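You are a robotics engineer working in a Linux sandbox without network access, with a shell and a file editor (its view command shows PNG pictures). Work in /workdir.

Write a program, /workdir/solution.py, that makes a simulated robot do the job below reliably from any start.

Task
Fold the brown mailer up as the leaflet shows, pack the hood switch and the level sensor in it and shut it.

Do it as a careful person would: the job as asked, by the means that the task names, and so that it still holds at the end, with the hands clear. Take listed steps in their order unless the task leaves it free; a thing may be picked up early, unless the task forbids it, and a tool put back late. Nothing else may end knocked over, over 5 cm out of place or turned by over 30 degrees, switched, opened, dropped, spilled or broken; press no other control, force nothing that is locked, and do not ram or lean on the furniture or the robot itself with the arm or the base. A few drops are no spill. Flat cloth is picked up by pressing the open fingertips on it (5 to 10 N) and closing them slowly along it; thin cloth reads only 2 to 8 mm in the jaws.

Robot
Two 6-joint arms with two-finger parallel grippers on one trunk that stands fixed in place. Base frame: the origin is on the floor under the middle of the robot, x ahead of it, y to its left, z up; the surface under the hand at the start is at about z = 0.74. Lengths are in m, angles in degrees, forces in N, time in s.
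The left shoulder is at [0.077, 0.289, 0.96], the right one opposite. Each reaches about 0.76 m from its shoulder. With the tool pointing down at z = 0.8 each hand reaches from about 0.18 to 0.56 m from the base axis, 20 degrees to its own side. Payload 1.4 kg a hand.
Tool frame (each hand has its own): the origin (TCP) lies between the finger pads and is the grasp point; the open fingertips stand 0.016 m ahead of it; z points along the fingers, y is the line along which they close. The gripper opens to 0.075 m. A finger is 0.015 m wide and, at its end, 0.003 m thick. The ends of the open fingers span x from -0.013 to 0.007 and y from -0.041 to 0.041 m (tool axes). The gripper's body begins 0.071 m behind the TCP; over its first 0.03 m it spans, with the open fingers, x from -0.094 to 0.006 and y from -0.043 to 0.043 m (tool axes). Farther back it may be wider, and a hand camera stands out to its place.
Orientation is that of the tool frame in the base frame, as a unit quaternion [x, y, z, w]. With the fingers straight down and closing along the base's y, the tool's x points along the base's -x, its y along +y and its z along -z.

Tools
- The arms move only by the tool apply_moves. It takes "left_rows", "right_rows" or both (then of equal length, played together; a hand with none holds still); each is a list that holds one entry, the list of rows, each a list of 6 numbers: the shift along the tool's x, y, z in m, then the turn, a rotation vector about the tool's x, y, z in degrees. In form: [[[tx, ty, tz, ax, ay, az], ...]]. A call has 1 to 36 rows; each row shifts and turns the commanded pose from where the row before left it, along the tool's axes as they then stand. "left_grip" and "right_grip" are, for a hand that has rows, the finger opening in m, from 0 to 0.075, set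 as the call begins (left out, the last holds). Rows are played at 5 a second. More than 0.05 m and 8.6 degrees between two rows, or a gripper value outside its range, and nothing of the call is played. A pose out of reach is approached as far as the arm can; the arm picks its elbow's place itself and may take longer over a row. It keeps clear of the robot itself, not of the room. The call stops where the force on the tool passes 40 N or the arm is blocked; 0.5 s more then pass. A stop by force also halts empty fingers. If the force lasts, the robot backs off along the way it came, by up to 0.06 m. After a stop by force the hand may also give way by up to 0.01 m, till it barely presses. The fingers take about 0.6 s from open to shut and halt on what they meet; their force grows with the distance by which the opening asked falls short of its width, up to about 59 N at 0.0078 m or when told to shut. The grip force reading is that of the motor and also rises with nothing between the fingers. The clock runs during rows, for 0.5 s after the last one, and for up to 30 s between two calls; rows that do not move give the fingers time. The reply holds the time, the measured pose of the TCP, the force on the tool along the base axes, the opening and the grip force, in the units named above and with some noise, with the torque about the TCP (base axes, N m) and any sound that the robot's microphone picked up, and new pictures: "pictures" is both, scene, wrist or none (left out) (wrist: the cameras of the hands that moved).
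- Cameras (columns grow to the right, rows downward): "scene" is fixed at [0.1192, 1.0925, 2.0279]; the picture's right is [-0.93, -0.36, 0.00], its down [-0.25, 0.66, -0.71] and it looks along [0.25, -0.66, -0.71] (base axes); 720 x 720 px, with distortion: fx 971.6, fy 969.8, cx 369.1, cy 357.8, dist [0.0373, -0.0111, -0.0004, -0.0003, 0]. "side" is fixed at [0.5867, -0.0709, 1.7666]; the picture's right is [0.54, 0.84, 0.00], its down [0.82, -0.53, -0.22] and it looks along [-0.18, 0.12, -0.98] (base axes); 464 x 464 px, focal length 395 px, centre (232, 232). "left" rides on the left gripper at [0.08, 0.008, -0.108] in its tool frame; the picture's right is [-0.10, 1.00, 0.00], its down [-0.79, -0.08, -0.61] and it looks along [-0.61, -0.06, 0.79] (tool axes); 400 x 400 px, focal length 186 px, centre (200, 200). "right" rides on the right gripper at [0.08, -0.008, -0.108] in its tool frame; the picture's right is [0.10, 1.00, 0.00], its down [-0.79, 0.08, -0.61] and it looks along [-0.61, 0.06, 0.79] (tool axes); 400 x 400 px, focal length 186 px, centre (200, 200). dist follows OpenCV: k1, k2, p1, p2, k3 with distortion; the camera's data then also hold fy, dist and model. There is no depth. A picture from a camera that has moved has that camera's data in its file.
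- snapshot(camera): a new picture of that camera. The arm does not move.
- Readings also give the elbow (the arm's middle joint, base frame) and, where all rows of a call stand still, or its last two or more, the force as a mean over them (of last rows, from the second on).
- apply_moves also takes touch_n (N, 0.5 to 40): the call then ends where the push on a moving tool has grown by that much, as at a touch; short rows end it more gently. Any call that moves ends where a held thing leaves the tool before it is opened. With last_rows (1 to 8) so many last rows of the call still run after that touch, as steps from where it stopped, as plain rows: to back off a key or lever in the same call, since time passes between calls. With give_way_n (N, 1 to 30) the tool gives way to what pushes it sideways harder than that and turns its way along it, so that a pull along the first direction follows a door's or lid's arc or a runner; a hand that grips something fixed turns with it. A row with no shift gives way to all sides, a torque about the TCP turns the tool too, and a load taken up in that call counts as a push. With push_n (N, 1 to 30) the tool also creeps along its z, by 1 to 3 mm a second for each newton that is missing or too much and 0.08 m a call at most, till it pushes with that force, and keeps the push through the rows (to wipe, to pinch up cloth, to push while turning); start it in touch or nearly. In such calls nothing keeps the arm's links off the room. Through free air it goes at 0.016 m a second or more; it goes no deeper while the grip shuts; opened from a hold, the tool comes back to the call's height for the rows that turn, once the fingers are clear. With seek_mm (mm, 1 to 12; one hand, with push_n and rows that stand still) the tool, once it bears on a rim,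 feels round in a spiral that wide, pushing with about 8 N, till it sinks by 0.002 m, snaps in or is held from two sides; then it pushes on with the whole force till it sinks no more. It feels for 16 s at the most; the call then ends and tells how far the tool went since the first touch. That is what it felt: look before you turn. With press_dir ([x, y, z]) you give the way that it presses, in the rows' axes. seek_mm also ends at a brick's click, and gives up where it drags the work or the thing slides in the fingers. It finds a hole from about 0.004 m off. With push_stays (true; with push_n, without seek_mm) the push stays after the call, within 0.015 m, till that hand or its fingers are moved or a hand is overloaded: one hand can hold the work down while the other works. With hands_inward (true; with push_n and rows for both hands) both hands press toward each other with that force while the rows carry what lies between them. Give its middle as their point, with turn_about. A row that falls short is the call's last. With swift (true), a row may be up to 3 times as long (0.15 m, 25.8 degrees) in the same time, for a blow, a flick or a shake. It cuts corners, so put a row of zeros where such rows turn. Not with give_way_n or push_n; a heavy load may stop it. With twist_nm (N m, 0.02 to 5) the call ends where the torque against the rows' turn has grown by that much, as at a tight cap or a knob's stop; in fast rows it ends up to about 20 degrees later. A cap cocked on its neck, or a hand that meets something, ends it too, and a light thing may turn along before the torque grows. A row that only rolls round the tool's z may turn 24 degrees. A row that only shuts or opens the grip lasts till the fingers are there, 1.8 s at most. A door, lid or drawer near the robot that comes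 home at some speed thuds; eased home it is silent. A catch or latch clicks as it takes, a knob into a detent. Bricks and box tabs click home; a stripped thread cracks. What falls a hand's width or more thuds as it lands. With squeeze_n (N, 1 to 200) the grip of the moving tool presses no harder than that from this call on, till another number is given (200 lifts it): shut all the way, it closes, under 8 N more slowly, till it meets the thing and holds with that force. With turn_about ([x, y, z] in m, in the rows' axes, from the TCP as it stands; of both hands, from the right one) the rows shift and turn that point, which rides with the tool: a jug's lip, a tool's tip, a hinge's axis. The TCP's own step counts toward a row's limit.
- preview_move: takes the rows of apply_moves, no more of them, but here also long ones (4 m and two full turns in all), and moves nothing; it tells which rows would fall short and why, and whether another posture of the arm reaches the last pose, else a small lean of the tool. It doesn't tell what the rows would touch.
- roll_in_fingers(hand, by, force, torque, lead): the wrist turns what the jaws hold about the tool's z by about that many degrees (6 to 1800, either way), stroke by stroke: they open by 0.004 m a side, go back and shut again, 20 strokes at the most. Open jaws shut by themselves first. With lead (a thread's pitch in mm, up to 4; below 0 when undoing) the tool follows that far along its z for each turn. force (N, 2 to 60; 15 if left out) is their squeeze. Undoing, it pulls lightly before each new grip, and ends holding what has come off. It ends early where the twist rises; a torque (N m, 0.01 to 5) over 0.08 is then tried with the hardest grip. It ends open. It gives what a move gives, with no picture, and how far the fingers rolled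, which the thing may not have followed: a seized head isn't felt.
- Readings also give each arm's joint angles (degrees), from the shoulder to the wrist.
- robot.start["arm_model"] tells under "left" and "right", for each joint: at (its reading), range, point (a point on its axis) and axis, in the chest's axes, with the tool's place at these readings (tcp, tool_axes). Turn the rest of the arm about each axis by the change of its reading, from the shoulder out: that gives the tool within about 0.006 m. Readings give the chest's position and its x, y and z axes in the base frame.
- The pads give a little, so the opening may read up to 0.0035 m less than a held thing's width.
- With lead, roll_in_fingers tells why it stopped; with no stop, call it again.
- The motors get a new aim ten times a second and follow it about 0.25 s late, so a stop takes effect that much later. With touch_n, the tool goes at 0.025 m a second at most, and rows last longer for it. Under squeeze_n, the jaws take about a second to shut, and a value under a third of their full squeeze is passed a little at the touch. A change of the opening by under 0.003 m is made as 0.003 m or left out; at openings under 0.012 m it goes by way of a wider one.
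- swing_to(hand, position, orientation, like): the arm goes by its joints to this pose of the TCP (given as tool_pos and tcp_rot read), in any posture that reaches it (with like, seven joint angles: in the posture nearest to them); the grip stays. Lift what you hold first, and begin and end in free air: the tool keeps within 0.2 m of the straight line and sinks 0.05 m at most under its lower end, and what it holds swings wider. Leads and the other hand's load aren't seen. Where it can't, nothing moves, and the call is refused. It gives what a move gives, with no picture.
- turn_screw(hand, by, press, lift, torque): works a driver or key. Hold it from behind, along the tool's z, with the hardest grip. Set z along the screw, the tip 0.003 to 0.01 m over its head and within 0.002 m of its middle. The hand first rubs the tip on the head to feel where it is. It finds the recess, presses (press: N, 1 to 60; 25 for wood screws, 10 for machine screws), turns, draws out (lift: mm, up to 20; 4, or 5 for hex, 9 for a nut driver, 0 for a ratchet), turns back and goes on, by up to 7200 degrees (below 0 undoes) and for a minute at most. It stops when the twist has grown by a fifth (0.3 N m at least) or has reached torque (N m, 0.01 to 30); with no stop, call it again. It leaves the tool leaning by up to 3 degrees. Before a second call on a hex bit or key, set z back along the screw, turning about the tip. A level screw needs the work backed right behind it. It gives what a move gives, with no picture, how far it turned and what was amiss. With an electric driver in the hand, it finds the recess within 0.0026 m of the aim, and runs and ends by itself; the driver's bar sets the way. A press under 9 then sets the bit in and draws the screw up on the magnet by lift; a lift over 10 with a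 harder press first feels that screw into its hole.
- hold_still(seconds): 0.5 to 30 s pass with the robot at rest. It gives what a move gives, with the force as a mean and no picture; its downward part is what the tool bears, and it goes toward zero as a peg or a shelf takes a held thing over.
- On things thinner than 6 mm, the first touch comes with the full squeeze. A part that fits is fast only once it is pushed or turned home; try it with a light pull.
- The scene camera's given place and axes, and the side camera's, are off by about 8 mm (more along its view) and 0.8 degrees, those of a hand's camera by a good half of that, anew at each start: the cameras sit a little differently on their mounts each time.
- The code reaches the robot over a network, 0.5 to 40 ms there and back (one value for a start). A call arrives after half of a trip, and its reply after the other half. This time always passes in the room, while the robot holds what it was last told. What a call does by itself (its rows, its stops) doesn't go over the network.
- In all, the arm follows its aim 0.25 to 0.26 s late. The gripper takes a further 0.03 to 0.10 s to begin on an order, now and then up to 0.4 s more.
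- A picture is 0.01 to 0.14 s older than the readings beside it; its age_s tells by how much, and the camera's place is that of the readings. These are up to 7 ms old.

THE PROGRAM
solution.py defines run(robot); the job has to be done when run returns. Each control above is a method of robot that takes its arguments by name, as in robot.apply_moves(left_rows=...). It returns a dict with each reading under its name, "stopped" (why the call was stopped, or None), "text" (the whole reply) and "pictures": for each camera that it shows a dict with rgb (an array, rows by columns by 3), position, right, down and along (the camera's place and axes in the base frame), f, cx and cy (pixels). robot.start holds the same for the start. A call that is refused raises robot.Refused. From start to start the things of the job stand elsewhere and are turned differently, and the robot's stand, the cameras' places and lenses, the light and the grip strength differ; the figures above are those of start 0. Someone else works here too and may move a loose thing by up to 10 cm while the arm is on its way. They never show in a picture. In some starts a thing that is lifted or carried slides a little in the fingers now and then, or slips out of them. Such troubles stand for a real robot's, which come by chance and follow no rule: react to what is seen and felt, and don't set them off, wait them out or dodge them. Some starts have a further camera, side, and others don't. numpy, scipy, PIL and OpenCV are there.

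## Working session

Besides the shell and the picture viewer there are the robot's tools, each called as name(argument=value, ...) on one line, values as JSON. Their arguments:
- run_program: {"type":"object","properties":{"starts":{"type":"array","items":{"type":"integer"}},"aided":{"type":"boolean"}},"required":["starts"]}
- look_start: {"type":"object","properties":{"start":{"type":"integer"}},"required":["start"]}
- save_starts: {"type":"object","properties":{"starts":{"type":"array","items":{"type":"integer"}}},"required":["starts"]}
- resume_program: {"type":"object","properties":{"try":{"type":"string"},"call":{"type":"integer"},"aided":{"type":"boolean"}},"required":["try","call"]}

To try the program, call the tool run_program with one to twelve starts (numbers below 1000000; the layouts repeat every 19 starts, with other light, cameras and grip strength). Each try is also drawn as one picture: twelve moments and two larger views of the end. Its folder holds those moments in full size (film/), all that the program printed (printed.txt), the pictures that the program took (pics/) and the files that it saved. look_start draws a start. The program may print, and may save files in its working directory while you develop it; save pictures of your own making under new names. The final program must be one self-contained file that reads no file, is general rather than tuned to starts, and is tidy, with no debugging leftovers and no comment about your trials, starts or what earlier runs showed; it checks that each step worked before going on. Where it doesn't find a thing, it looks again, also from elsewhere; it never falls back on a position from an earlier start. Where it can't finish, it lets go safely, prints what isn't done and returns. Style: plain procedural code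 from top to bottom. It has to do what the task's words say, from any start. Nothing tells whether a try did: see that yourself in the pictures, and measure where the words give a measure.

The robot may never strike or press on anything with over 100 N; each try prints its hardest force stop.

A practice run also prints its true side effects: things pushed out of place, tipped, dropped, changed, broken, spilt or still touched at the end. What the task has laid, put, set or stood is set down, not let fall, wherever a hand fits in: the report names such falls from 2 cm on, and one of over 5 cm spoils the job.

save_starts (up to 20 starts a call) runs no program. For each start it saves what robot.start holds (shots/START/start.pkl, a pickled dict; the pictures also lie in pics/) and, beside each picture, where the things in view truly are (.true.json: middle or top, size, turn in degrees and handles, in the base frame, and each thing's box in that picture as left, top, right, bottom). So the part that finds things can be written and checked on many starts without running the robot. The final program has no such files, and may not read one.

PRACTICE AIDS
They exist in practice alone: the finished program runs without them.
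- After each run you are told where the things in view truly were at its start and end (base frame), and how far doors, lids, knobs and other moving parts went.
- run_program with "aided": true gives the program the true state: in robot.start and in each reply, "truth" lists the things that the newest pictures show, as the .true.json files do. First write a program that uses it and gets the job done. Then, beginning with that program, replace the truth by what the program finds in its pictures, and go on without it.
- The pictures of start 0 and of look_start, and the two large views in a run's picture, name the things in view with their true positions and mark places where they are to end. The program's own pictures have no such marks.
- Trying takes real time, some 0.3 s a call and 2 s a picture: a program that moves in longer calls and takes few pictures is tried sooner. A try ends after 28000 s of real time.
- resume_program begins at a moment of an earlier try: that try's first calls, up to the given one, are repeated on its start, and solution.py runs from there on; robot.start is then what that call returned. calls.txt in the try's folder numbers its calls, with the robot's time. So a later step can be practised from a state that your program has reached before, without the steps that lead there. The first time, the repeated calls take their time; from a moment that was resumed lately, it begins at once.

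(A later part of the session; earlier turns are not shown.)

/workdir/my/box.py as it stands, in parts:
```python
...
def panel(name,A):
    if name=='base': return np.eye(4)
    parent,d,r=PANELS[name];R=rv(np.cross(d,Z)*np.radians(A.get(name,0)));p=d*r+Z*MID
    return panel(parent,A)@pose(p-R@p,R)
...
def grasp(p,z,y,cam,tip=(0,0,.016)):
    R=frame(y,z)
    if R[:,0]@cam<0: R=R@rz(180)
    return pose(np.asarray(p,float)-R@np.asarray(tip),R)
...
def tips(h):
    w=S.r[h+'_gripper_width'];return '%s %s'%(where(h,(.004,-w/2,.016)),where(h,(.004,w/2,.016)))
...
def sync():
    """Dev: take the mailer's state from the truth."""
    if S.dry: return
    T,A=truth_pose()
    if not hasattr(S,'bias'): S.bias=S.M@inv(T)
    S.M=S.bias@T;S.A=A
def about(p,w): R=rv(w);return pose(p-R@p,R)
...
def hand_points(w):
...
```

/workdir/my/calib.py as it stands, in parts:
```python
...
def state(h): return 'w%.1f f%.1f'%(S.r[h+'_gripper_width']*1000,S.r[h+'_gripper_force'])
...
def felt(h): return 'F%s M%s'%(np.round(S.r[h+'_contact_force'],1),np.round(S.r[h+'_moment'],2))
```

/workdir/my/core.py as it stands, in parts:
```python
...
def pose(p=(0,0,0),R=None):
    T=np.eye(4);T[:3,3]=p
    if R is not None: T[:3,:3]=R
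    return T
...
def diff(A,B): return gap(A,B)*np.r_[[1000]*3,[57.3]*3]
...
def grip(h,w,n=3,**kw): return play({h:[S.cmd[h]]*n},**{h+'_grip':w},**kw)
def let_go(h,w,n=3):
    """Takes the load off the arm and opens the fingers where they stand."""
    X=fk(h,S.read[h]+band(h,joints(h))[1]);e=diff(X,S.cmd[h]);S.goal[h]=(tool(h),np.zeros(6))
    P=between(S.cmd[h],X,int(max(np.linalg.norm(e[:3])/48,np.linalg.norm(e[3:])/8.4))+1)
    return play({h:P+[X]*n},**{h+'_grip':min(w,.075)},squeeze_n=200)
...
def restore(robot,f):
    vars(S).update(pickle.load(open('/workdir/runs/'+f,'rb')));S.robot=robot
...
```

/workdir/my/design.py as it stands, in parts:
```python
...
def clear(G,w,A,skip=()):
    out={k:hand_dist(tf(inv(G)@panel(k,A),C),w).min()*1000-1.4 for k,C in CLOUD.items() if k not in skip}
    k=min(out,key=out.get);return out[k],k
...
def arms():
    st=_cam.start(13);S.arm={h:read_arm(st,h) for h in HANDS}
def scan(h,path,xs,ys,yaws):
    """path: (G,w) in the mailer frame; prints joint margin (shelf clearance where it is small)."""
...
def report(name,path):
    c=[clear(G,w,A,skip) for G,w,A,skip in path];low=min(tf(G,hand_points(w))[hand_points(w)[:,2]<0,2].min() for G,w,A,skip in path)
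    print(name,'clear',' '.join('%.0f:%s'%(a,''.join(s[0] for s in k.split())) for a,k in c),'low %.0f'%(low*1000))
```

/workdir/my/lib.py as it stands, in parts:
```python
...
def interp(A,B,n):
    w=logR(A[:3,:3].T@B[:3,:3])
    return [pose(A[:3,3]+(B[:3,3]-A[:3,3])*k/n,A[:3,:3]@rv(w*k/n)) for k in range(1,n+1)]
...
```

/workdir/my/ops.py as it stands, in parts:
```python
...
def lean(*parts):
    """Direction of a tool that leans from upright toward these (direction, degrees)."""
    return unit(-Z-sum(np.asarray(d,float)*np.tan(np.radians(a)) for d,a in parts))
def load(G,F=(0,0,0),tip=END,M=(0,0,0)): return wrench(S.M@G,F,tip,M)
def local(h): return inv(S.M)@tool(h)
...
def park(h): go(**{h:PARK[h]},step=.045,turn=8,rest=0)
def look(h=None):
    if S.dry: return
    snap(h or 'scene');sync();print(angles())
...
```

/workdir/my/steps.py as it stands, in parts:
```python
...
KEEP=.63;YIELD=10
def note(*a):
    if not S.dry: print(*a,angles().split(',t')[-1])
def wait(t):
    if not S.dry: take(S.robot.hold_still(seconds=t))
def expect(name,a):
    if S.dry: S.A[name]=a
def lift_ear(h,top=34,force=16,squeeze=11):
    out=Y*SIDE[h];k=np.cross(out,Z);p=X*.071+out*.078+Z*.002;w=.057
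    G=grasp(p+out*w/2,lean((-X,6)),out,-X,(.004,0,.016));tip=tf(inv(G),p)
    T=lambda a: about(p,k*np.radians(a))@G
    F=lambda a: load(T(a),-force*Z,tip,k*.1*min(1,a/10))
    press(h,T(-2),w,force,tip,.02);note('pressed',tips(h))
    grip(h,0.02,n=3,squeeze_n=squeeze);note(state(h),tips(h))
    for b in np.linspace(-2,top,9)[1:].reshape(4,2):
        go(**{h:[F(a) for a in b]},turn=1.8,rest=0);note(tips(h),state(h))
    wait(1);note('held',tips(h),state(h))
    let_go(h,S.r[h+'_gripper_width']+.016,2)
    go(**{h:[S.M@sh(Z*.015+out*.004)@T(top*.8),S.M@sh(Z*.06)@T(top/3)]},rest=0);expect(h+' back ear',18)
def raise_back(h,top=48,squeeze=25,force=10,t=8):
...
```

View /workdir/start0/pics/000_scene.png

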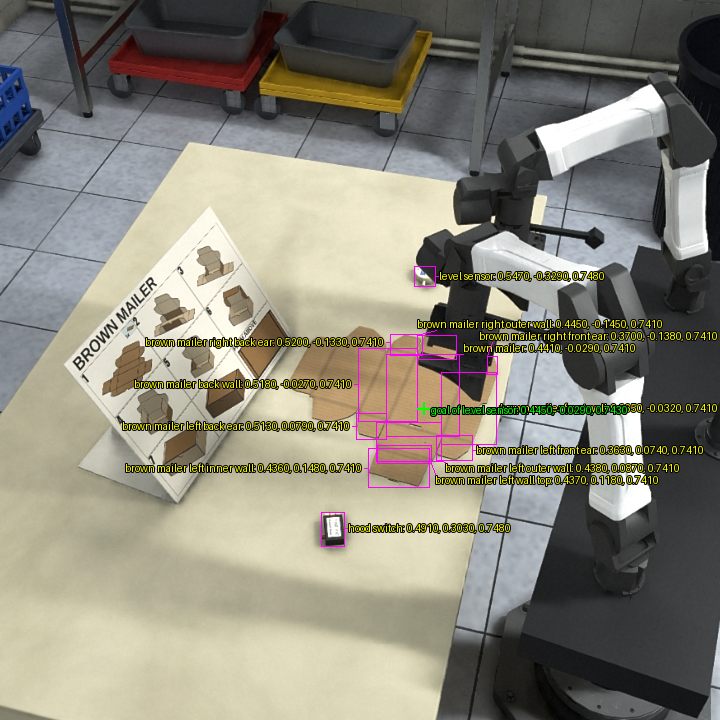

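```bash
cd /workdir; ls runs | tail -40 | tr '\n' ' '; ls runs/038_start13 runs/038_start13/pics | head -30; cat my/blank.py my/cam.py my/top.py my/mont.py
```

```text
003_start13 004_start0 004_start13 004_start9 005_start0 005_start13 005_start4 006_start13 007_start13 008_start13 009_start13 010_start13 011_start13 012_start13 013_start13 014_start13 015_start13 016_start13 017_start13 018_start13 019_start13 020_start13 021_start13 022_start13 023_start13 024_start13 025_start13 026_start13 027_start13 028_start13 029_start13 030_start13 031_start13 032_start13 033_start13 034_start13 035_start13 036_start13 037_start13 038_start13 runs/038_start13:
calls.txt
film
film.png
pics
printed.txt
solution.py
st

runs/038_start13/pics:
041_left.json
041_left.png
import sys; sys.path.insert(0,'/workdir/my')
from lib import *; from cam import *
from scipy.ndimage import map_coordinates
half=[(-93,0),(-94.5,5.5),(-98.5,9.5),(-104.2,11.3),(-104.2,85),(-102.3,85),(-101,105),(-86.5,130.3),(-56,130.3),(-52.3,127),(-52.3,85),(-50.3,85),(-50.3,144.5),(-46.2,144.5),(-43.5,204),(-9,204),(-8,207),(8,207),(9,204),(43.5,204),(46.2,144.5),(50.3,144.5),(50.3,85),(52.3,85),(52.3,127),(56,130.3),(86.5,130.3),(101,105),(102.3,85),(104.2,85),(107,78),(110.5,90),(118,101.5),(130,113),(147,123.5),(176,123.5),(191.5,78.3),(199.5,78),(199.5,73),(228,72.7),(238,69.7),(245,62.5),(247.7,52),(247.7,0)]
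OUT=np.array(half+[(u,-v) for u,v in half[-2:0:-1]])/1000
def camT(p): return pose(p['position'],Rot.from_matrix(np.c_[p['right'],p['down'],p['along']]).as_matrix())
def pix(p,X):
    x=X[...,0]/X[...,2];y=X[...,1]/X[...,2]
    if p.get('dist') is not None:
        k1,k2,p1,p2,k3=p['dist']; r=x*x+y*y; s=1+k1*r+k2*r*r+k3*r**3
        x,y=x*s+2*p1*x*y+p2*(r+2*x*x), y*s+p1*(r+2*y*y)+2*p2*x*y
    return np.stack([p['f']*x+p['cx']-.5,p.get('fy',p['f'])*y+p['cy']-.5],-1)
def tf(T,P): return P@T[:3,:3].T+T[:3,3]
def loadpic(f):
    p=json.load(open(f.replace('.png','.json')));p['rgb']=cv2.imread(f)[...,::-1].copy();return p
def brown(rgb):
    f=cv2.GaussianBlur(rgb.astype(np.float32),(0,0),0.6)+6
    return np.log(f[...,0]/f[...,1])+0.5*np.log(f[...,1]/f[...,2]),f.mean(2)
def samples(poly,ds=0.004):
    P=[];N=[]
    for a,b in zip(poly,np.roll(poly,-1,0)):
        L=np.linalg.norm(b-a)
        if L<0.008 or (abs(abs(a[0])-.051)<.002 and abs(abs(b[0])-.051)<.002 and 0): continue
        for t in np.linspace(0.002,L-0.002,max(1,int(L/ds))):
            p=a+(b-a)*t/L
            if abs(abs(p[0])-.051)<.002 and abs(p[1])<.131: continue
            P.append(p);N.append([-(b-a)[1]/L,(b-a)[0]/L])
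    return np.array(P),np.array(N)
def fitflat(p,T,ranges=(25,15,8,4,3,2),th=0.0028):
    # T: blank in camera ; blank z=0 top face
    B,I=brown(p['rgb']);P,N=samples(OUT);h,w=I.shape
    for R in ranges:
        c=inv(T)[:3,3]
        z=np.where(((c[:2]-P)*N).sum(1)>0,-th,0)
        X=tf(T,np.c_[P,z]);q=pix(p,X);t=pix(p,tf(T,np.c_[P+np.c_[N[:,1],-N[:,0]]*1e-3,z]))-q;t/=np.linalg.norm(t,axis=1)[:,None]
        n=np.c_[-t[:,1],t[:,0]];n*=np.sign(((pix(p,tf(T,np.c_[P+N*1e-3,z]))-q)*n).sum(1))[:,None]
        s=np.arange(-R-2,R+2.1,0.5);Q=q[:,None]+s[None,:,None]*n[:,None]
        b=map_coordinates(B,[Q[...,1],Q[...,0]],order=1,cval=np.nan);i=map_coordinates(I,[Q[...,1],Q[...,0]],order=1,cval=np.nan)
        if R>4: g=(b[:,:-8]-b[:,8:]);g[(i[:,8:]<70)]=0;thr=0.12
        else: g=(i[:,6:-2]-i[:,2:-6])/i[:,8:]*(i[:,8:]>70);thr=0.08
        g=np.nan_to_num(g);k=g.argmax(1);ar=np.arange(len(k));ok=(g.max(1)>thr)&(X[:,2]>0.02)&(k>0)&(k<g.shape[1]-1)
        k=np.clip(k,1,g.shape[1]-2);a_,b_,c_=g[ar,k-1],g[ar,k],g[ar,k+1]
        d=s[4:-4][k]+0.25*(a_-c_)/np.minimum(a_-2*b_+c_,-1e-9)
        Jm=np.stack([((pix(p,X+e*1e-5)-q)*n).sum(1)/1e-5 for e in np.eye(3)],1);Jm=np.c_[Jm,np.cross(X-T[:3,3],Jm)]
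        x=np.zeros(6)
        for it in range(8):
            wt=ok/(1+((d-Jm@x)/(R/5))**2)
            x=np.linalg.solve((Jm.T*wt)@Jm+np.diag([1e3]*3+[1e2]*3)*R,(Jm.T*wt)@d)
        T=pose(T[:3,3]+x[:3],rv(x[3:])@T[:3,:3])
    res=(d-Jm@x)[ok]
    return T,ok.sum(),np.median(abs(res))
def Tblank(m): return pose([m['centre'][0],m['centre'][1],0.7428],rz(m['yaw']+90))
def rectify(p,T,res=0.0002,ur=(-.115,.26),vr=(-.215,.215)):
    us=np.arange(ur[1],ur[0],-res); vs=np.arange(vr[1],vr[0],-res)
    P=np.stack([us[:,None]+0*vs,0*us[:,None]+vs,0*us[:,None]*vs],-1)
    q=pix(p,tf(T,P)).astype(np.float32)
    return cv2.remap(p['rgb'],q[...,0],q[...,1],cv2.INTER_CUBIC)
def tip_px(grey,side):
    # apex of the dark finger on that side of the picture
    x0=125 if side<0 else 225;K=4
    g=cv2.resize(grey[140:215,x0:x0+55].astype(np.float32),None,fx=K,fy=K,interpolation=cv2.INTER_CUBIC)
    dark=np.percentile(g,3);bright=np.median(g[:60])
    m=(g<(dark+bright)/2).astype(np.uint8)
    n,lab,st,_=cv2.connectedComponentsWithStats(m);k=1+np.argmax(st[1:,4]*(st[1:,1]+st[1:,3]==m.shape[0]))
    ys,xs=np.nonzero(lab==k);y0=ys.min();sel=ys<y0+5*K
    return np.array([x0+(xs[sel].mean()+.5)/K-.5,140+(ys[sel].mean()+.5)/K-.5-3]),bright/max(dark,1)
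def ray(p,q): return np.array([(q[0]+.5-p['cx'])/p['f'],(q[1]+.5-p['cy'])/p['f'],1])
def tips_in_cam(p,grey,ydir,sep):
    a,b=[ray(p,tip_px(grey,s)[0]) for s in(-1,1)]
    t=np.linalg.lstsq(np.c_[-a,b],ydir*sep,rcond=None)[0]
    return (a*t[0]+b*t[1])/2,np.linalg.norm(b*t[1]-a*t[0]-ydir*sep)
import numpy as np, cv2, pickle, json, glob
def proj(p,P):
    P=np.asarray(P,float); d=P-np.asarray(p['position'])
    z=d@np.asarray(p['along']); x=d@np.asarray(p['right'])/z; y=d@np.asarray(p['down'])/z
    if 'dist' in p and p['dist'] is not None:
        k1,k2,p1,p2,k3=p['dist']; r=x*x+y*y; s=1+k1*r+k2*r*r+k3*r**3
        x,y=x*s+2*p1*x*y+p2*(r+2*x*x), y*s+p1*(r+2*y*y)+2*p2*x*y
    return np.stack([p['f']*x+p['cx'],p.get('fy',p['f'])*y+p['cy']],-1)
def truth(s):
    T={}
    for f in glob.glob(f'/workdir/shots/{s}/pics/*.true.json'):
        for t in json.load(open(f))['things']: T[t['name']]=t
    return T
def start(s): return pickle.load(open(f'/workdir/shots/{s}/start.pkl','rb'))
def rect(p,c,yaw,ur,vr,res,z=0.743):
    # u: to lid, v: left ; picture up = u, picture left = v
    a=np.radians(yaw+90); U=np.array([np.cos(a),np.sin(a),0]); V=np.array([-np.sin(a),np.cos(a),0])
    us=np.arange(ur[1],ur[0],-res); vs=np.arange(vr[1],vr[0],-res)
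    P=np.array([c[0],c[1],z])+us[:,None,None]*U+vs[None,:,None]*V
    q=proj(p,P).astype(np.float32)
    return cv2.remap(p['rgb'],q[...,0]-.5,q[...,1]-.5,cv2.INTER_CUBIC)
import sys; sys.path.insert(0,'/workdir/my')
from cam import *
ims=[]
for s in range(19):
    st=start(s);T=truth(s);res=0.003
    xs=np.arange(.9,0,-res);ys=np.arange(.55,-.55,-res)
    P=np.stack([xs[:,None]+0*ys,0*xs[:,None]+ys,.742+0*xs[:,None]*ys],-1)
    p=st['pictures']['side'];q=proj(p,P).astype(np.float32)
    im=cv2.remap(p['rgb'],q[...,0]-.5,q[...,1]-.5,cv2.INTER_CUBIC)[...,::-1].copy()
    f=lambda x,y:(int((.55-y)/res),int((.9-x)/res))
    for y in(.3,-.3): cv2.circle(im,f(.06,y),int(.49/res),(0,255,0),1)
    m=T['brown mailer'];cv2.putText(im,'%d (%.2f,%.2f) %d'%(s,*m['centre'][:2],m['yaw']+90),(3,15),0,.5,(0,255,255),2)
    ims.append(im)
ims.append(ims[0]*0)
cv2.imwrite('/workdir/my/a.png',np.vstack([np.hstack(ims[i:i+4]) for i in range(0,20,4)]))
import sys,cv2,numpy as np
def mont(files,out,cols,size):
    ims=[]
    for f in files:
        im=cv2.imread(f) if isinstance(f,str) else f
        im=cv2.resize(im,(size,size),interpolation=cv2.INTER_AREA if im.shape[0]>size else cv2.INTER_CUBIC)
        if isinstance(f,str): cv2.putText(im,f[-32:],(3,14),0,0.45,(0,255,255),1)
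        ims.append(im)
    while len(ims)%cols: ims.append(np.zeros_like(ims[0]))
    cv2.imwrite(out,np.vstack([np.hstack(ims[i:i+cols]) for i in range(0,len(ims),cols)]))
if __name__=='__main__':
    mont(sys.argv[4:],sys.argv[1],int(sys.argv[2]),int(sys.argv[3]))
```

```bash
cd /workdir; python - <<'E'
import re
s=open('my/steps.py').read()
s=s.replace("def lift_ear(h,top=34,force=16,squeeze=11):\n    out=Y*SIDE[h];","def lift_ear(h,side,top=38,force=16,squeeze=11):\n    out=Y*SIDE[side];")
s=s.replace("G=grasp(p+out*w/2,lean((-X,6)),out,-X,","G=grasp(p+out*w/2,lean((-X,8)),out,X,")
s=s.replace("rest=0);expect(h+' back ear',18)","rest=0);expect(side+' back ear',18)")
open('my/steps.py','w').write(s)
E
cat > solution.py <<'E'
import sys; sys.path.insert(0,'/workdir/my')
from steps import *
def run(robot):
    restore(robot,'033_start13/st/31.pkl');sync();h='left'
    park('left')
    lift_ear('right','left');look('right');park('right')
    if S.A['left back ear']<8: return
    raise_back(h);look(h);look()
if __name__=='__main__': dry(run)
E
python solution.py
```

```text
STUCK IK right 0.0237 [  53.   54.   74.   49.   98. -118.]
left margins [125.  91.  54.  24.  86. 106.] shelf 47Traceback (most recent call last):
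  File "/workdir/solution.py", line 9, in <module>
    if __name__=='__main__': dry(run)
                             ~~~^^^^^
  File "/workdir/my/box.py", line 28, in dry
    if len(Q): L=S.arm[h]['lim'];print(h,'margins',np.degrees(np.minimum(Q-L[:,0],L[:,1]-Q).min(0)).round(),'shelf',round(min(shelf(T,w) for k,T,w in S.cmds if k==h)*1000))
                                                                                                                          ~~~^^^^^^^^^^^^^^^^^^^^^^^^^^^^^^^^^^^^^^^^
ValueError: min() iterable argument is empty
```

```bash
cd /workdir; sed -i 's/lean((-X,8)),out,X,/lean((-X,8)),out,-X,/' my/steps.py; python solution.py
```

```text
left margins [123.  66.  44.  24.  62.  61.] shelf 32
right margins [129.  45.  35.  20.  64.  71.] shelf 88
```

resume_program(try="runs/033_start13", call=31, aided=true)

```text
start 13: the program ran to its end; ended at 76 s after 14 calls; force stops 0; side effects: none; picture: runs/039_start13/film.png
truly, at the start (base frame, m): brown mailer middle [0.34, -0.037, 0.741], turned -93.0 degrees; hood switch middle [0.396, 0.359, 0.748], turned -58.0 degrees; brown mailer inside top [0.344, -0.037, 0.743], turned -93.0 degrees; level sensor middle [0.442, -0.24, 0.748], turned -94.0 degrees; brown mailer right wall top middle [0.332, -0.184, 0.741], turned to -0.0 degrees (shut 90.0, open 0.0); brown mailer right outer wall middle [0.334, -0.153, 0.741], turned to -0.0 degrees (shut 90.0, open 0.0); brown mailer right inner wall middle [0.331, -0.214, 0.741], turned to -0.0 degrees (shut 90.0, open 0.0); brown mailer right back ear middle [0.409, -0.147, 0.741], turned to 0.0 degrees (shut 90.0, open 0.0); brown mailer right front ear middle [0.259, -0.139, 0.741], turned to -0.0 degrees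 (shut 90.0, open 0.0); brown mailer right lid wing middle [0.486, -0.142, 0.741], turned to 0.0 degrees (shut 90.0, open 0.0); brown mailer back wall middle [0.417, -0.041, 0.741], turned to -0.0 degrees (shut 90.0, open 0.0); brown mailer left front ear middle [0.271, 0.073, 0.741], turned to -0.0 degrees (shut 90.0, open 0.0); brown mailer front wall middle [0.264, -0.033, 0.741], turned to 0.0 degrees (shut 90.0, open 0.0); brown mailer left outer wall middle [0.346, 0.079, 0.741], turned to -0.0 degrees (shut 90.0, open 0.0); brown mailer left wall top middle [0.348, 0.11, 0.741], turned to -0.0 degrees (shut 90.0, open 0.0); brown mailer left inner wall middle [0.349, 0.139, 0.741], turned to -0.0 degrees (shut 90.0, open 0.0)
truly, at the end (base frame, m): brown mailer middle [0.33, -0.094, 0.742], turned -77.0 degrees; hood switch middle [0.396, 0.359, 0.748], turned -58.0 degrees; brown mailer inside top [0.334, -0.093, 0.743], turned -77.0 degrees; level sensor middle [0.442, -0.24, 0.748], turned -94.0 degrees; brown mailer right inner wall middle [0.369, -0.267, 0.742], turned to -0.0 degrees (shut 90.0, open 0.0); brown mailer right wall top middle [0.362, -0.238, 0.742], turned to 0.0 degrees (shut 90.0, open 0.0); brown mailer right front ear middle [0.28, -0.214, 0.742], turned to 0.0 degrees (shut 90.0, open 0.0); brown mailer right outer wall middle [0.356, -0.208, 0.742], turned to -0.0 degrees (shut 90.0, open 0.0); brown mailer right back ear middle [0.427, -0.181, 0.742], turned to 0.0 degrees (shut 90.0, open 0.0); brown mailer front wall middle [0.256, -0.111, 0.742], turned to 0.0 degrees (shut 90.0, open 0.0); brown mailer right lid wing middle [0.499, -0.156, 0.742], turned to 0.0 degrees (shut 90.0, open 0.0); brown mailer left inner wall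 middle [0.291, 0.078, 0.742], turned to -0.0 degrees (shut 90.0, open 0.0); brown mailer back wall middle [0.405, -0.078, 0.742], turned to -0.0 degrees (shut 90.0, open 0.0); brown mailer left wall top middle [0.298, 0.049, 0.742], turned to 0.0 degrees (shut 90.0, open 0.0); brown mailer lid middle [0.478, -0.061, 0.742], turned to 0.0 degrees (shut 90.0, open 0.0); brown mailer left outer wall middle [0.305, 0.019, 0.742], turned to 0.0 degrees (shut 90.0, open 0.0)
truly, parts that move: brown mailer right wall top turns from 90 (shut) to 0 (open) degrees: -0 at the start, -0 to -0 on the way, 0 at the end; brown mailer right outer wall turns from 90 (shut) to 0 (open) degrees: -0 at the start, -0 to -0 on the way, -0 at the end; brown mailer right inner wall turns from 90 (shut) to 0 (open) degrees: -0 at the start, -0 to -0 on the way, -0 at the end; brown mailer right back ear turns from 90 (shut) to 0 (open) degrees: 0 at the start, 0 to 0 on the way, 0 at the end; brown mailer right front ear turns from 90 (shut) to 0 (open) degrees: -0 at the start, -0 to -0 on the way, 0 at the end; brown mailer right lid wing turns from 90 (shut) to 0 (open) degrees: 0 at the start, 0 to 0 on the way, 0 at the end; brown mailer back wall turns from 90 (shut) to 0 (open) degrees: -0 at the start, -0 to -0 on the way, -0 at the end; brown mailer left front ear turns from 90 (shut) to 0 (open) degrees: -0 at the start, -0 to -0 on the way, 0 at the end
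pressed [66.4 77.9  1.7] [ 66.5 135.   -0.6] 0 
w50.4 f11.3 [66.4 79.9  1.8] [ 66.4 130.2  -0.4] 0 
[66.9 79.9  3. ] [ 66.8 129.5   9.6] w50.0 f10.0 0 lbe=12
[67.3 83.6  3.2] [ 67.2 121.7  15.6] w40.0 f0.0 0 lbe=5
[67.5 86.2  3.5] [ 67.6 104.   12.2] w19.8 f0.1 0 lbe=5
[67.3 85.1  2.3] [ 67.8 100.7  13.9] w19.4 f0.1 0 lbe=5
held [67.3 85.1  2.4] [ 67.7 100.6  14. ] w19.4 f0.2 0 lbe=5
#44 M[330, -94, 742],-77.0,t0 lbe=5
```

```bash
cd /workdir; python - <<'E'
s=open('my/steps.py').read()
s=s.replace("top=38,force=16,squeeze=11","top=38,force=24,squeeze=11")
s=s.replace("F=lambda a: load(T(a),-force*Z,tip,k*.1*min(1,a/10))","F=lambda a: load(T(a),-force*Z-out*5,tip,k*.1*np.clip(a/10,0,1))")
s=s.replace("    grip(h,0.02,n=3,squeeze_n=squeeze);note(state(h),tips(h))\n    for b in np.linspace(-2","    go(**{h:F(-2),h+'_grip':.02},rest=4,squeeze_n=squeeze);note(state(h),tips(h),felt(h))\n    for b in np.linspace(-2")
open('my/steps.py','w').write(s)
E
python solution.py
```

```text
left margins [123.  66.  44.  24.  62.  61.] shelf 32
right margins [129.  45.  35.  20.  64.  71.] shelf 82
```

resume_program(try="runs/033_start13", call=31, aided=true)

```text
start 13: the program ran to its end; ended at 98 s after 29 calls; force stops 0; side effects: none; picture: runs/040_start13/film.png
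truly, at the start (base frame, m): brown mailer middle [0.34, -0.037, 0.741], turned -93.0 degrees; hood switch middle [0.396, 0.359, 0.748], turned -58.0 degrees; brown mailer inside top [0.344, -0.037, 0.743], turned -93.0 degrees; level sensor middle [0.442, -0.24, 0.748], turned -94.0 degrees; brown mailer right wall top middle [0.332, -0.184, 0.741], turned to -0.0 degrees (shut 90.0, open 0.0); brown mailer right outer wall middle [0.334, -0.153, 0.741], turned to -0.0 degrees (shut 90.0, open 0.0); brown mailer right inner wall middle [0.331, -0.214, 0.741], turned to -0.0 degrees (shut 90.0, open 0.0); brown mailer right back ear middle [0.409, -0.147, 0.741], turned to 0.0 degrees (shut 90.0, open 0.0); brown mailer right front ear middle [0.259, -0.139, 0.741], turned to -0.0 degrees (shut 90.0, open 0.0); brown mailer right lid wing middle [0.486, -0.142, 0.741], turned to 0.0 degrees (shut 90.0, open 0.0); brown mailer back wall middle [0.417, -0.041, 0.741], turned to -0.0 degrees (shut 90.0, open 0.0); brown mailer left front ear middle [0.271, 0.073, 0.741], turned to -0.0 degrees (shut 90.0, open 0.0); brown mailer front wall middle [0.264, -0.033, 0.741], turned to 0.0 degrees (shut 90.0, open 0.0); brown mailer left outer wall middle [0.346, 0.079, 0.741], turned to -0.0 degrees (shut 90.0, open 0.0); brown mailer left wall top middle [0.348, 0.11, 0.741], turned to -0.0 degrees (shut 90.0, open 0.0); brown mailer left inner wall middle [0.349, 0.139, 0.741], turned to -0.0 degrees (shut 90.0, open 0.0)
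truly, at the end (base frame, m): brown mailer middle [0.33, -0.096, 0.742], turned -78.0 degrees; hood switch middle [0.396, 0.359, 0.748], turned -58.0 degrees; brown mailer inside top [0.334, -0.095, 0.743], turned -78.0 degrees; level sensor middle [0.442, -0.24, 0.748], turned -94.0 degrees; brown mailer left back ear middle [0.378, 0.021, 0.758], turned to 18.6 degrees (shut 90.0, open 0.0); brown mailer left lid wing middle [0.452, 0.028, 0.78], turned to 0.1 degrees (shut 90.0, open 0.0); brown mailer left outer wall middle [0.307, 0.018, 0.742], turned to -0.0 degrees (shut 90.0, open 0.0); brown mailer back wall middle [0.403, -0.081, 0.752], turned to 22.0 degrees (shut 90.0, open 0.0); brown mailer lid middle [0.471, -0.067, 0.78], turned to 0.0 degrees (shut 90.0, open 0.0); brown mailer left wall top middle [0.301, 0.048, 0.742], turned to 0.1 degrees (shut 90.0, open 0.0); brown mailer left inner wall middle [0.295, 0.077, 0.742], turned to -0.0 degrees (shut 90.0, open 0.0); brown mailer tuck flap middle [0.536, -0.054, 0.807], turned to -0.0 degrees (shut 90.0, open 0.0); brown mailer left front ear middle [0.235, -0.007, 0.742], turned to 0.2 degrees (shut 90.0, open 0.0); brown mailer front wall middle [0.255, -0.111, 0.742], turned to 0.0 degrees (shut 90.0, open 0.0); brown mailer right lid wing middle [0.491, -0.162, 0.78], turned to 0.0 degrees (shut 90.0, open 0.0); brown mailer right inner wall middle [0.366, -0.269, 0.742], turned to -0.0 degrees (shut 90.0, open 0.0)
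truly, parts that move: brown mailer right wall top turns from 90 (shut) to 0 (open) degrees: -0 at the start, -0 to -0 on the way, 0 at the end; brown mailer right outer wall turns from 90 (shut) to 0 (open) degrees: -0 at the start, -0 to -0 on the way, 0 at the end; brown mailer right inner wall turns from 90 (shut) to 0 (open) degrees: -0 at the start, -0 to -0 on the way, -0 at the end; brown mailer right back ear turns from 90 (shut) to 0 (open) degrees: 0 at the start, 0 to 0 on the way, 0 at the end; brown mailer right front ear turns from 90 (shut) to 0 (open) degrees: -0 at the start, -0 to -0 on the way, 0 at the end; brown mailer right lid wing turns from 90 (shut) to 0 (open) degrees: 0 at the start, 0 to 0 on the way, 0 at the end; brown mailer back wall turns from 90 (shut) to 0 (open) degrees: -0 at the start, -0 to 48.7 on the way, 22 at the end; brown mailer left front ear turns from 90 (shut) to 0 (open) degrees: -0 at the start, -0 to 0.2 on the way, 0.2 at the end
pressed [66.8 78.5  0.6] [ 66.7 135.7  -1.7] 0 
w50.4 f13.4 [66.  76.2  0.9] [ 65.9 126.5  -1.5] F[ 2.1  8.9 19.9] M[-0.53  0.04 -0.06] 0 
[65.7 75.9  0.3] [ 65.8 125.6   6. ] w50.0 f12.2 0 lbe=11
[65.4 75.2  0.2] [ 65.5 122.4  14.3] w49.3 f8.2 0 lbe=23
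[65.  76.6  0. ] [ 65.1 118.6  20.7] w46.8 f8.7 0 lbe=33
[64.5 78.1 -1.5] [ 65.  112.6  25.2] w43.6 f7.5 0 lbe=44
held [64.5 78.  -1.4] [ 65.  112.5  25.3] w43.6 f7.0 0 lbe=44
#44 M[331, -96, 742],-78.0,t0 lbe=20
pressed [ 46.7 101.    2.4] [106.1 100.8   1. ] 0 lbe=20
w47.9 f21.4 [ 52.6 100.2   2.5] [100.5 100.6   1.4] 0 B=1 lbe=19
[ 53.1 100.4   3.6] [100.2 100.7  12.5] w47.9 f21.1 F[ 5.3 -4.8  7. ] M[-0.12  0.66 -0.09] 0 B=12 lbe=18
[ 52.4 100.1   4.2] [ 96.7 100.4  22.6] w47.9 f21.0 F[ 3.9 -4.8  5.8] M[-0.09  0.6  -0.08] 0 B=24 lbe=17
[52.  99.6  4.7] [91.5 99.9 31.9] w47.9 f20.4 F[ 4.  -5.5  4.9] M[ 0.05  0.49 -0.17] 0 B=36 lbe=17
[49.9 99.   4. ] [82.4 99.1 39.3] w47.9 f26.6 F[-0.1 -0.8 14.2] M[-0.17  0.52  0.05] 0 B=49 lbe=16
held [49.9 99.   4. ] [82.3 99.  39.3] w47.9 f26.4 0 B=49 lbe=16
#59 M[330, -96, 742],-78.0,t0 B=22 lbe=19
#60 M[330, -96, 742],-78.0,t0 B=22 lbe=19
```

```bash
cd /workdir/my; cat > /tmp/s1.py <<'E'
import sys; sys.path.insert(0,'/workdir/my')
from steps import *
arms()
def eg(wall,a,t,r=.023,v=.112,e=0):
    d=PANELS[wall][1];G=grasp(d*(.049+r)+Y*v+Z*MID,-d-Y*np.tan(np.radians(t)),Z,Y)
    return panel('left '+wall+' ear',{wall:a,'left '+wall+' ear':e})@G
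for t in(42,55):
  print('t',t)
  path=[(eg('back',a,t),.01) for a in(58,75,90,110,130,147)]
  scan('left',path,(.28,.31,.34,.37,.40),(-.14,-.08,-.02),(0,15,30,45,60))
  report('b',[(eg('back',a,t),.003,{'back':a},('left back ear',)) for a in(50,58,90,130,147)])
E
python /tmp/s1.py
```

```text
t 42
x0.28 |y-0.14   2s  16s  30s  22s  19s |y-0.08 -78s  -3s  19s  16s   7s |y-0.02 -99s -99s   7s   7s -18s
x0.31 |y-0.14   5s  15s  33s  23s  22s |y-0.08 -49s  -5s  22s  21s  12s |y-0.02 -99s -99s   8s  11s   4s
x0.34 |y-0.14   9   15s  37s  24s  23s |y-0.08 -17    0s  22s  25s  17s |y-0.02 -86  -97s   3s  16s  10s
x0.37 |y-0.14  12   16s  35s  26s  22s |y-0.08   3    3s  20s  28s  22s |y-0.02 -33  -64s   3s  21s  17s
x0.40 |y-0.14 -14   19   33s  29s  22s |y-0.08  -8    7   19s  31s  22s |y-0.02   2  -29    4s  25s  23s
b clear 0:lw 0:lw 0:lw 0:lw 0:lw low 4
t 55
x0.28 |y-0.14 -88s -57s  11s  11s   9s |y-0.08 -99s -99s -29s   2s -60s |y-0.02 -99s -99s -99s -33s -99s
x0.31 |y-0.14 -56s -50s   8s  17s  11s |y-0.08 -99s -99s -47s  10s -25s |y-0.02 -99s -99s -99s   1s -91s
x0.34 |y-0.14 -24  -35s   6s  23s  14s |y-0.08 -83  -99s -52s  15s   2s |y-0.02 -99  -99s -99s   3s -47s
x0.37 |y-0.14   1  -16s   6s  28s  18s |y-0.08 -35  -94s -46s  16s   9s |y-0.02 -57  -99s -99s -12s   3s
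x0.40 |y-0.14   7    1    8s  28s  20s |y-0.08   1  -56  -33s  13s  15s |y-0.02  -7  -99  -99s -19s  12s
b clear 9:lw 9:lw 9:lw 7:lo -0:li low -14
```

```bash
cd /workdir/my; cat > /tmp/s1.py <<'E'
import sys; sys.path.insert(0,'/workdir/my')
from steps import *
arms()
E=lambda a: -max(0,a-134)*1.6
def eg(wall,a,t,r=.023,v=.112):
    d=PANELS[wall][1];G=grasp(d*(.049+r)+Y*v+Z*MID,-d-Y*np.tan(np.radians(t)),Z,Y)
    return panel('left '+wall+' ear',{wall:a,'left '+wall+' ear':E(a)})@G
for t,r,v in((42,.023,.112),(46,.023,.112),(42,.02,.116),(46,.02,.112),(50,.025,.11)):
  print('t',t,r,v)
  path=[(eg('back',a,t,r,v),.01) for a in(60,75,90,110,130,147)]
  scan('left',path,(.37,.40,.42),(-.14,-.10,-.06),(5,15,25))
  report('b',[(eg('back',a,t,r,v),.003,{'back':a,'left back ear':E(a)},('left back ear',)) for a in(50,58,90,130,134,147)])
E
python /tmp/s1.py
```

```text
t 42 0.023 0.112
x0.37 |y-0.14  38   38   40  |y-0.10  32   30   31  |y-0.06  26   23   23 
x0.40 |y-0.14  29   40   43  |y-0.10  28   35   35  |y-0.06  25   29   28 
x0.42 |y-0.14  16   39   43  |y-0.10  19   38   38  |y-0.06  17   32   31 
b clear 0:lw 0:lw 0:lw 0:lw 0:lw -5:lw low 14
t 46 0.023 0.112
x0.37 |y-0.14  33   32   36  |y-0.10  29   26   28  |y-0.06  25   20   21 
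x0.40 |y-0.14  35   35   37  |y-0.10  33   29   31  |y-0.06  30   25   24 
x0.42 |y-0.14  29   37   39  |y-0.10  27   32   32  |y-0.06  23   28   26 
b clear 0:lw 0:lw 0:lw 0:lw 0:lw 0:lw low 6
t 42 0.02 0.116
x0.37 |y-0.14  38   37   39  |y-0.10  32   30   30  |y-0.06  26   23   23 
x0.40 |y-0.14  30   39   43  |y-0.10  28   35   35  |y-0.06  25   28   27 
x0.42 |y-0.14  19   39   43  |y-0.10  20   37   38  |y-0.06  18   32   30 
b clear 0:lw 0:lw 0:lw 0:lw 0:lw -1:lw low 12
t 46 0.02 0.112
x0.37 |y-0.14  33   31   35  |y-0.10  28   25   28  |y-0.06  25   19   20 
x0.40 |y-0.14  35   34   37  |y-0.10  33   29   30  |y-0.06  30   24   24 
x0.42 |y-0.14  30   37   38  |y-0.10  28   32   32  |y-0.06  24   28   26 
b clear 0:lw 0:lw 0:lw 0:lw 0:lw 0:lw low 4
t 50 0.025 0.11
x0.37 |y-0.14  28   26   28  |y-0.10  24   20   21  |y-0.06  21   14   13 
x0.40 |y-0.14  32   29   30  |y-0.10  29   24   24  |y-0.06  27   19   17 
x0.42 |y-0.14  32   32   32  |y-0.10  32   27   26  |y-0.06  28   23   20 
b clear 0:lw 0:lw 0:lw 0:lw 0:lw 3:lw low 0
```

```bash
cd /workdir/my; cat > /tmp/s1.py <<'E'
import sys; sys.path.insert(0,'/workdir/my')
from steps import *
arms()
E=lambda a: np.interp(a,[55,110,134,148],[19,0,-6,-24])
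def eg(wall,a,t,r=.023,v=.112):
    d=PANELS[wall][1];G=grasp(d*(.049+r)+Y*v+Z*MID,-d-Y*np.tan(np.radians(t)),Z,Y)
    return panel('left '+wall+' ear',{wall:a,'left '+wall+' ear':E(a)})@G
for t,r,v in((50,.02,.11),(55,.02,.108),(60,.02,.105)):
  print('t',t,r,v)
  path=[(eg('back',a,t,r,v),.01) for a in(45,60,75,90,110,130,147)]
  scan('left',path,(.31,.34,.37,.40),(-.12,-.06,0),(-15,0,15,30))
  report('b',[(eg('back',a,t,r,v),-.003,{'back':a,'left back ear':E(a)},('left back ear',)) for a in(40,45,58,90,110,130,134,147)])
  print([round(tf(eg('back',a,t,r,v),hand_points(.003))[:,2].min()*1000) for a in (35,40,45,110,130,134,140,147)])
E
python /tmp/s1.py
```

```text
t 50 0.02 0.11
x0.31 |y-0.12  19   27   22s  24s |y-0.06  11   18   10s  12s |y+0.00  -5   11   -6s -19s
x0.34 |y-0.12 -18   32   25   28s |y-0.06   6   24   16   16s |y+0.00 -12   17    9    2s
x0.37 |y-0.12 -99   30   29   32  |y-0.06 -51   24   21   20  |y+0.00 -88   15   15    8 
x0.40 |y-0.12 -58   28   33   33  |y-0.06 -99   22   27   23  |y+0.00 -78   13   21   14 
b clear 4:lw 4:lw 3:lw 2:lw 2:lw 2:lw 2:lw 4:lw low 8
[18, 20, 21, 8, 8, 9, 17, 20]
t 55 0.02 0.108
x0.31 |y-0.12  16   22   13   19s |y-0.06   7   19    1    3s |y+0.00 -24   13  -51  -93s
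x0.34 |y-0.12  13   28   17   20s |y-0.06   4   24    8    6s |y+0.00 -32   14    2  -60s
x0.37 |y-0.12 -18   28   22   22  |y-0.06 -37   21   15   10  |y+0.00 -38   12   12  -14 
x0.40 |y-0.12 -99   26   26   24  |y-0.06 -35   19   21   14  |y+0.00 -68   10   19    5 
b clear 9:lw 9:lw 8:lw 7:lw 7:lw 7:lw 7:lw 9:lw low -4
[17, 18, 20, -4, -2, 0, 16, 19]
t 60 0.02 0.105
x0.31 |y-0.12  13   17    5    8s |y-0.06   3   15  -38  -52s |y+0.00 -46   12  -88  -99s
x0.34 |y-0.12  10   24   10   10s |y-0.06  -1   21    1  -28s |y+0.00 -54   10  -17  -99s
x0.37 |y-0.12   8   27   15   12  |y-0.06 -10   19    9    0  |y+0.00 -60    8    7  -70 
x0.40 |y-0.12 -30   24   20   16  |y-0.06 -18   17   16    6  |y+0.00 -66    6   15  -18 
b clear 9:lo 9:lo 9:lo 10:lo 9:lo 7:lo 7:lo 9:lo low -17
[16, 17, 17, -17, -12, -10, 8, 17]
```

```bash
cd /workdir/my; cat > /tmp/s1.py <<'E'
import sys; sys.path.insert(0,'/workdir/my')
from steps import *
arms()
E=lambda a: np.interp(a,[55,110,134,148],[0,0,-6,-24])
def eg(wall,a,t,r=.023,v=.112,tilt=0):
    d=PANELS[wall][1];G=grasp(d*(.049+r)+Y*v+Z*MID,-d-Y*np.tan(np.radians(t)),Z,Y)
    return about(X*.05,Y*np.radians(tilt))@panel('left '+wall+' ear',{wall:a-tilt,'left '+wall+' ear':E(a)})@G
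for t,r,v in((40,.02,.11),(48,.02,.11)):
  print('t',t,r,v)
  path=[(eg('front',a,t,r,v,b),.01) for a,b in((30,30),(45,25),(60,10),(65,0),(75,0),(90,0),(110,0),(130,0),(147,0))]
  scan('left',path,(.34,.37,.40,.43),(-.12,-.06,0),(-15,0,15,30))
  report('b',[(eg('front',a,t,r,v),-.003,{'front':a,'back':86,'left front ear':E(a)},('left front ear',)) for a in(58,90,110,120,130,134,140,147)])
E
python /tmp/s1.py
```

```text
t 40 0.02 0.11
x0.34 |y-0.12   1    7s  29s  25s |y-0.06 -67  -58s  15s  25s |y+0.00 -94  -99s -19s  12s
x0.37 |y-0.12 -37    8s  27s  28s |y-0.06 -39  -38s  13s  28s |y+0.00 -32  -99s -34s  15s
x0.40 |y-0.12 -89   10   25s  32s |y-0.06 -99  -11   12s  31s |y+0.00 -85  -92  -29s  18s
x0.43 |y-0.12 -69    3   25s  35s |y-0.06 -99    3   12s  34s |y+0.00 -88  -36  -13s  21s
b clear 10:lo 10:lo 8:lo -11:lw -18:lw -17:lw -18:lw -17:lw low 24
t 48 0.02 0.11
x0.34 |y-0.12 -28  -35s  12s  29s |y-0.06 -81  -99s -24s  18s |y+0.00 -71  -99s -99s   5s
x0.37 |y-0.12   2  -17s  11s  33s |y-0.06 -19  -99s -28s  21s |y+0.00   1  -99s -99s   8s
x0.40 |y-0.12 -65    1   11s  34s |y-0.06 -32  -64  -21s  21s |y+0.00 -25  -99  -99s   4s
x0.43 |y-0.12 -46    5   12s  32s |y-0.06 -99  -22   -7s  19s |y+0.00 -99  -62  -96s   3s
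b clear 10:lo 10:lo 9:lo -7:lw -8:lw -8:lw -10:lw -16:lw low 7
```

```bash
cd /workdir/my; cat > /tmp/s1.py <<'E'
import sys; sys.path.insert(0,'/workdir/my')
from steps import *
arms()
E=lambda a: np.interp(a,[50,85,115,147],[19,0,-20,-26])
def eg(wall,a,t,r=.02,v=.11):
    d=PANELS[wall][1];G=grasp(d*(.049+r)+Y*v+Z*MID,-d-Y*np.tan(np.radians(t)),Z,Y)
    return panel('left '+wall+' ear',{wall:a,'left '+wall+' ear':E(a)})@G
xs,ys,yw=(.37,.40,.43),(-.12,-.06,0),(0,15,30,45)
for t in(44,):
  path=[(eg('front',a,t),.01) for a in(50,60,75,90,110,130,147)]
  scan('left',path,xs,ys,yw)
  report('b',[(eg('front',a,t),-.003,{'front':a,'back':86,'left front ear':E(a)},('left front ear',)) for a in(50,90,110,120,130,134,140,147)])
def edge(a,t):
    G=grasp(-X*.0765+Y*.097+Z*.002,lean((Y,t)),X,Y,(.006,0,.016));return panel('front',{'front':a})@G
for t in(20,35):
  print('edge',t)
  scan('left',[(edge(a,t),.05) for a in(0,15,30,45)],xs,ys,yw)
  report('e',[(edge(a,t),.05,{'front':a,'back':86,'left front ear':19},('left front ear','left outer','base')) for a in(0,15,30,38,45)])
def bite(a,l):
    p=-X*.071+Y*.078+Z*.002;return about(p,X*np.radians(a))@grasp(p+Y*.028,lean((-X,l)),Y,-X,(.004,0,.016))
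print('bite');scan('right',[(bite(a,8),.05) for a in(0,20,38)],xs,ys,yw)
report('e',[(bite(a,8),.05,{'back':86},('left front ear','left outer','base','front')) for a in(0,15,30,38)])
E
python /tmp/s1.py
```

```text
x0.37 |y-0.12  29   32s  37s  40s |y-0.06  19   19s  25s  29s |y+0.00  11    8s  13s  18s
x0.40 |y-0.12  32   35   41   45s |y-0.06  24   23   29   34s |y+0.00  18   13   17   22s
x0.43 |y-0.12  21   39   45   51s |y-0.06  19   28   33   38s |y+0.00  15   18   21   26s
b clear 11:lo 10:lo 10:lo -0:lw -10:lw -13:lw -17:lw -18:lw low 32
edge 20
x0.37 |y-0.12   4   34   41s  47s |y-0.06   9   34   40s  44s |y+0.00  11   31   40s  42s
x0.40 |y-0.12 -72   25   40   46s |y-0.06  -2   26   40   43s |y+0.00   3   24   40   41s
x0.43 |y-0.12 -63   15   40   45  |y-0.06 -58   17   40   42  |y+0.00 -42   16   40   41 
e clear 4:f 4:f 4:f -7:lw -28:lw low 14
edge 35
x0.37 |y-0.12  29   34   41s  48s |y-0.06  25   33   38s  38s |y+0.00  21   27   26s  29s
x0.40 |y-0.12  19   34   40   52s |y-0.06  17   33   37   44s |y+0.00  14   33   31   34s
x0.43 |y-0.12   6   33   39   50  |y-0.06   7   34   36   46  |y+0.00   5   35   34   40 
e clear 6:f 6:f 6:f -2:lw -11:lw low 12
bite
x0.37 |y-0.12  40   42s  47s  45s |y-0.06  48   49s  52s  49s |y+0.00  39   46s  53s  50s
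x0.40 |y-0.12  47   50   50   50  |y-0.06  46   53   51   49  |y+0.00  35   43   51   50 
x0.43 |y-0.12  51   53   50   47  |y-0.06  42   50   51   49  |y+0.00  29   40   48   49 
e clear 16:lt 24:lt 32:b 32:b low 19
```

```bash
cd /workdir/my; cat > /tmp/s1.py <<'E'
import sys; sys.path.insert(0,'/workdir/my')
from steps import *
arms()
def eg(wall,a,e,t,r,v):
    d=PANELS[wall][1];G=grasp(d*(.049+r)+Y*v+Z*MID,-d-Y*np.tan(np.radians(t)),Z,Y)
    return panel('left '+wall+' ear',{wall:a,'left '+wall+' ear':e})@G
for t,r,v in((50,.014,.115),(52,.018,.116),(54,.022,.116),(52,.018,.119),(56,.024,.114)):
  for E in([19,0,-10,-24],[19,0,-18,-18]):
    e=lambda a: np.interp(a,[50,90,120,147],E)
    A=(50,75,90,100,110,120,130,140,147)
    print(t,r,v,E,[round(clear(eg('front',a,e(a),t,r,v),.003,{'front':a,'back':86,'left front ear':e(a)},('left front ear','left outer','left inner','left top'))[0]) for a in A],
      [round(tf(eg('front',a,e(a),t,r,v),hand_points(.003))[:,2].min()*1000) for a in A])
e=lambda a: np.interp(a,[50,90,120,147],[19,0,-15,-22])
scan('left',[(eg('front',a,e(a),52,.018,.116),.01) for a in(50,60,75,90,110,130,147)],(.37,.40,.43),(-.12,-.06,0),(0,15,30,45))
scan('left',[(eg('back',a,e(a),52,.018,.116),.01) for a in(45,60,75,90,110,130,147)],(.28,.31,.34,.37,.40),(-.12,-.06,0),(-15,0,15,30))
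E
python /tmp/s1.py; ls /workdir/runs/040_start13/film
```

```text
50 0.014 0.115 [19, 0, -10, -24] [26, 26, 26, 26, 16, 3, 1, -2, -8] [18, 10, 10, 8, 9, 14, 17, 18, 19]
50 0.014 0.115 [19, 0, -18, -18] [26, 26, 26, 26, 19, 7, 2, -2, -7] [18, 10, 10, 9, 15, 19, 18, 16, 15]
52 0.018 0.116 [19, 0, -10, -24] [26, 26, 26, 26, 16, 6, 5, 0, -5] [21, 9, 9, 7, 8, 13, 19, 20, 21]
52 0.018 0.116 [19, 0, -18, -18] [26, 26, 26, 26, 19, 11, 6, 0, -4] [21, 9, 9, 8, 14, 22, 21, 19, 17]
54 0.022 0.116 [19, 0, -10, -24] [26, 26, 26, 26, 16, 10, 7, 3, -3] [24, 8, 8, 6, 7, 12, 22, 23, 23]
54 0.022 0.116 [19, 0, -18, -18] [26, 26, 26, 26, 19, 14, 8, 3, -2] [24, 8, 8, 7, 13, 24, 24, 21, 19]
52 0.018 0.119 [19, 0, -10, -24] [29, 29, 29, 29, 17, 8, 7, 3, -3] [22, 9, 9, 7, 8, 13, 20, 21, 22]
52 0.018 0.119 [19, 0, -18, -18] [29, 29, 29, 29, 19, 13, 8, 2, -2] [22, 9, 9, 8, 14, 23, 21, 20, 18]
56 0.024 0.114 [19, 0, -10, -24] [24, 24, 24, 24, 16, 11, 9, 4, -2] [25, 4, 5, 2, 4, 9, 20, 23, 23]
56 0.024 0.114 [19, 0, -18, -18] [24, 24, 24, 24, 18, 16, 10, 4, 0] [25, 4, 5, 4, 10, 21, 24, 22, 20]
x0.37 |y-0.12  27   25s  29s  31s |y-0.06  18   14s  17s  20s |y+0.00  13    4s   6s   9s
x0.40 |y-0.12  32   29   33   36s |y-0.06  25   19   21   24s |y+0.00  20   10   10   13s
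x0.43 |y-0.12  34   34   37   40s |y-0.06  31   24   25   29s |y+0.00  20   16   15   18s
x0.28 |y-0.12  20   22   20s  18s |y-0.06  12   12    8s   7s |y+0.00  -7    5  -44s -29s
x0.31 |y-0.12  17   27   23   22s |y-0.06   9   18   12   12s |y+0.00 -16   12    1    1s
x0.34 |y-0.12   9   32   27   27s |y-0.06   6   24   16   16s |y+0.00 -23   15    8    5s
x0.37 |y-0.12 -21   29   31   31  |y-0.06 -51   23   21   20  |y+0.00 -99   13   14   10 
x0.40 |y-0.12 -99   27   36   36  |y-0.06 -29   21   27   24  |y+0.00 -78   11   20   15 
00_46s.png
01_51s.png
02_57s.png
03_63s.png
04_68s.png
05_75s.png
06_75s.png
07_81s.png
08_86s.png
09_93s.png
10_98s.png
11_98s.png
```

```bash
cd /workdir; cat >> my/steps.py <<'E'
def ear_grasp(h,wall,a,e,t=53,r=.020,v=.117):
    d=PANELS[wall][1];out=Y*SIDE[h];G=grasp(d*(.049+r)+out*v+Z*MID,-d-out*np.tan(np.radians(t)),Z,out)
    return panel(h+' '+wall+' ear',{wall:a,h+' '+wall+' ear':e})@G
def wall_angle(h,wall):
    n=local(h)[:3,1]*np.sign(ear_grasp(h,wall,0,0)[2,1]);return np.degrees(np.arctan2(-n@PANELS[wall][1],n[2]))%360
def bend(h,wall,top,start,force=9,hold=6,carry=None):
    ear=h+' '+wall+' ear';a0=S.A[wall];e0=S.A[ear];d=PANELS[wall][1];k=np.cross(d,Z);start=max(start,a0)
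    e=lambda a: np.interp(a,[start,max(88,start+5),120,147],[e0,min(e0,0),-14,-22])
    T=lambda a: ear_grasp(h,wall,a,e(a))
    G=T(start);G[:3,3]+=tf(ear_grasp(h,wall,a0,e0),-Z*0)-G[:3,3];hinge=d*.049+Y*SIDE[h]*.08
    F=lambda a,m: load(T(a),-force*Z*min(1,m/.2),tf(inv(T(a)),hinge),k*m)
    go(**{h:[S.M@sh(Z*.04)@G@sh(-Z*.07),S.M@G@sh(-Z*.04)],h+'_grip':.028},step=.04,turn=8,squeeze_n=200,rest=0)
    go(**{h:S.M@G},step=.012);note('at',diff(local(h),G).round(1))
    go(**{h:F(start,min(.35,.02*(start-a0))),h+'_grip':0},step=.004,rest=3);note(state(h),'%.1f'%wall_angle(h,wall))
    m=lambda a: min(.03*(a-a0),.38)+.15*np.clip((a-134)/12,0,1)
    for part in np.array_split(np.linspace(start,top,int((top-start)/5)+2)[1:],4):
        go(**{h:[F(a,m(a)) for a in part]},rest=0);note('%.0f %.1f'%(part[-1],wall_angle(h,wall)),state(h),diff(local(h),T(part[-1])).round(0))
    extra=0
    for i in range(3):
        wait(.5);err=top-wall_angle(h,wall);note('err %.1f'%err)
        if err<1: break
        extra+=err;go(**{h:F(top+extra,m(top))})
    wait(hold);note('held %.1f'%wall_angle(h,wall),felt(h))
    rest=KEEP*(top-YIELD)
    go(**{h:[(lambda X:(X[0],X[1]))(F(a,m(top)*(a-rest)/(top-rest))) for a in np.linspace(top,rest,9)[1:]]},turn=8);note('back %.1f'%wall_angle(h,wall))
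    expect(wall,rest);expect(ear,-5)
def carry(h,M):
    G=local(h);go(**{h:[S.M@sh(Z*.003)@G,M@sh(Z*.003)@G,M@G]},step=.015,turn=4);S.M=M
def leave(h):
    let_go(h,.028,2);B=local(h);go(**{h:[S.M@B@sh(-Z*.04),S.M@sh(Z*.03)@B@sh(-Z*.08)]},rest=0)
E
cat > solution.py <<'E'
import sys; sys.path.insert(0,'/workdir/my')
from steps import *
def run(robot):
    restore(robot,'040_start13/st/60.pkl');sync();h='left'
    bend(h,'back',146,42)
    carry(h,pose([.395,-.06,S.M[2,3]],rz(8)));note('carried')
    leave(h);look(h);look()
if __name__=='__main__': dry(run)
E
python solution.py
```

```text
left margins [125.  72.  22.  25.  35.  43.] shelf 7
```

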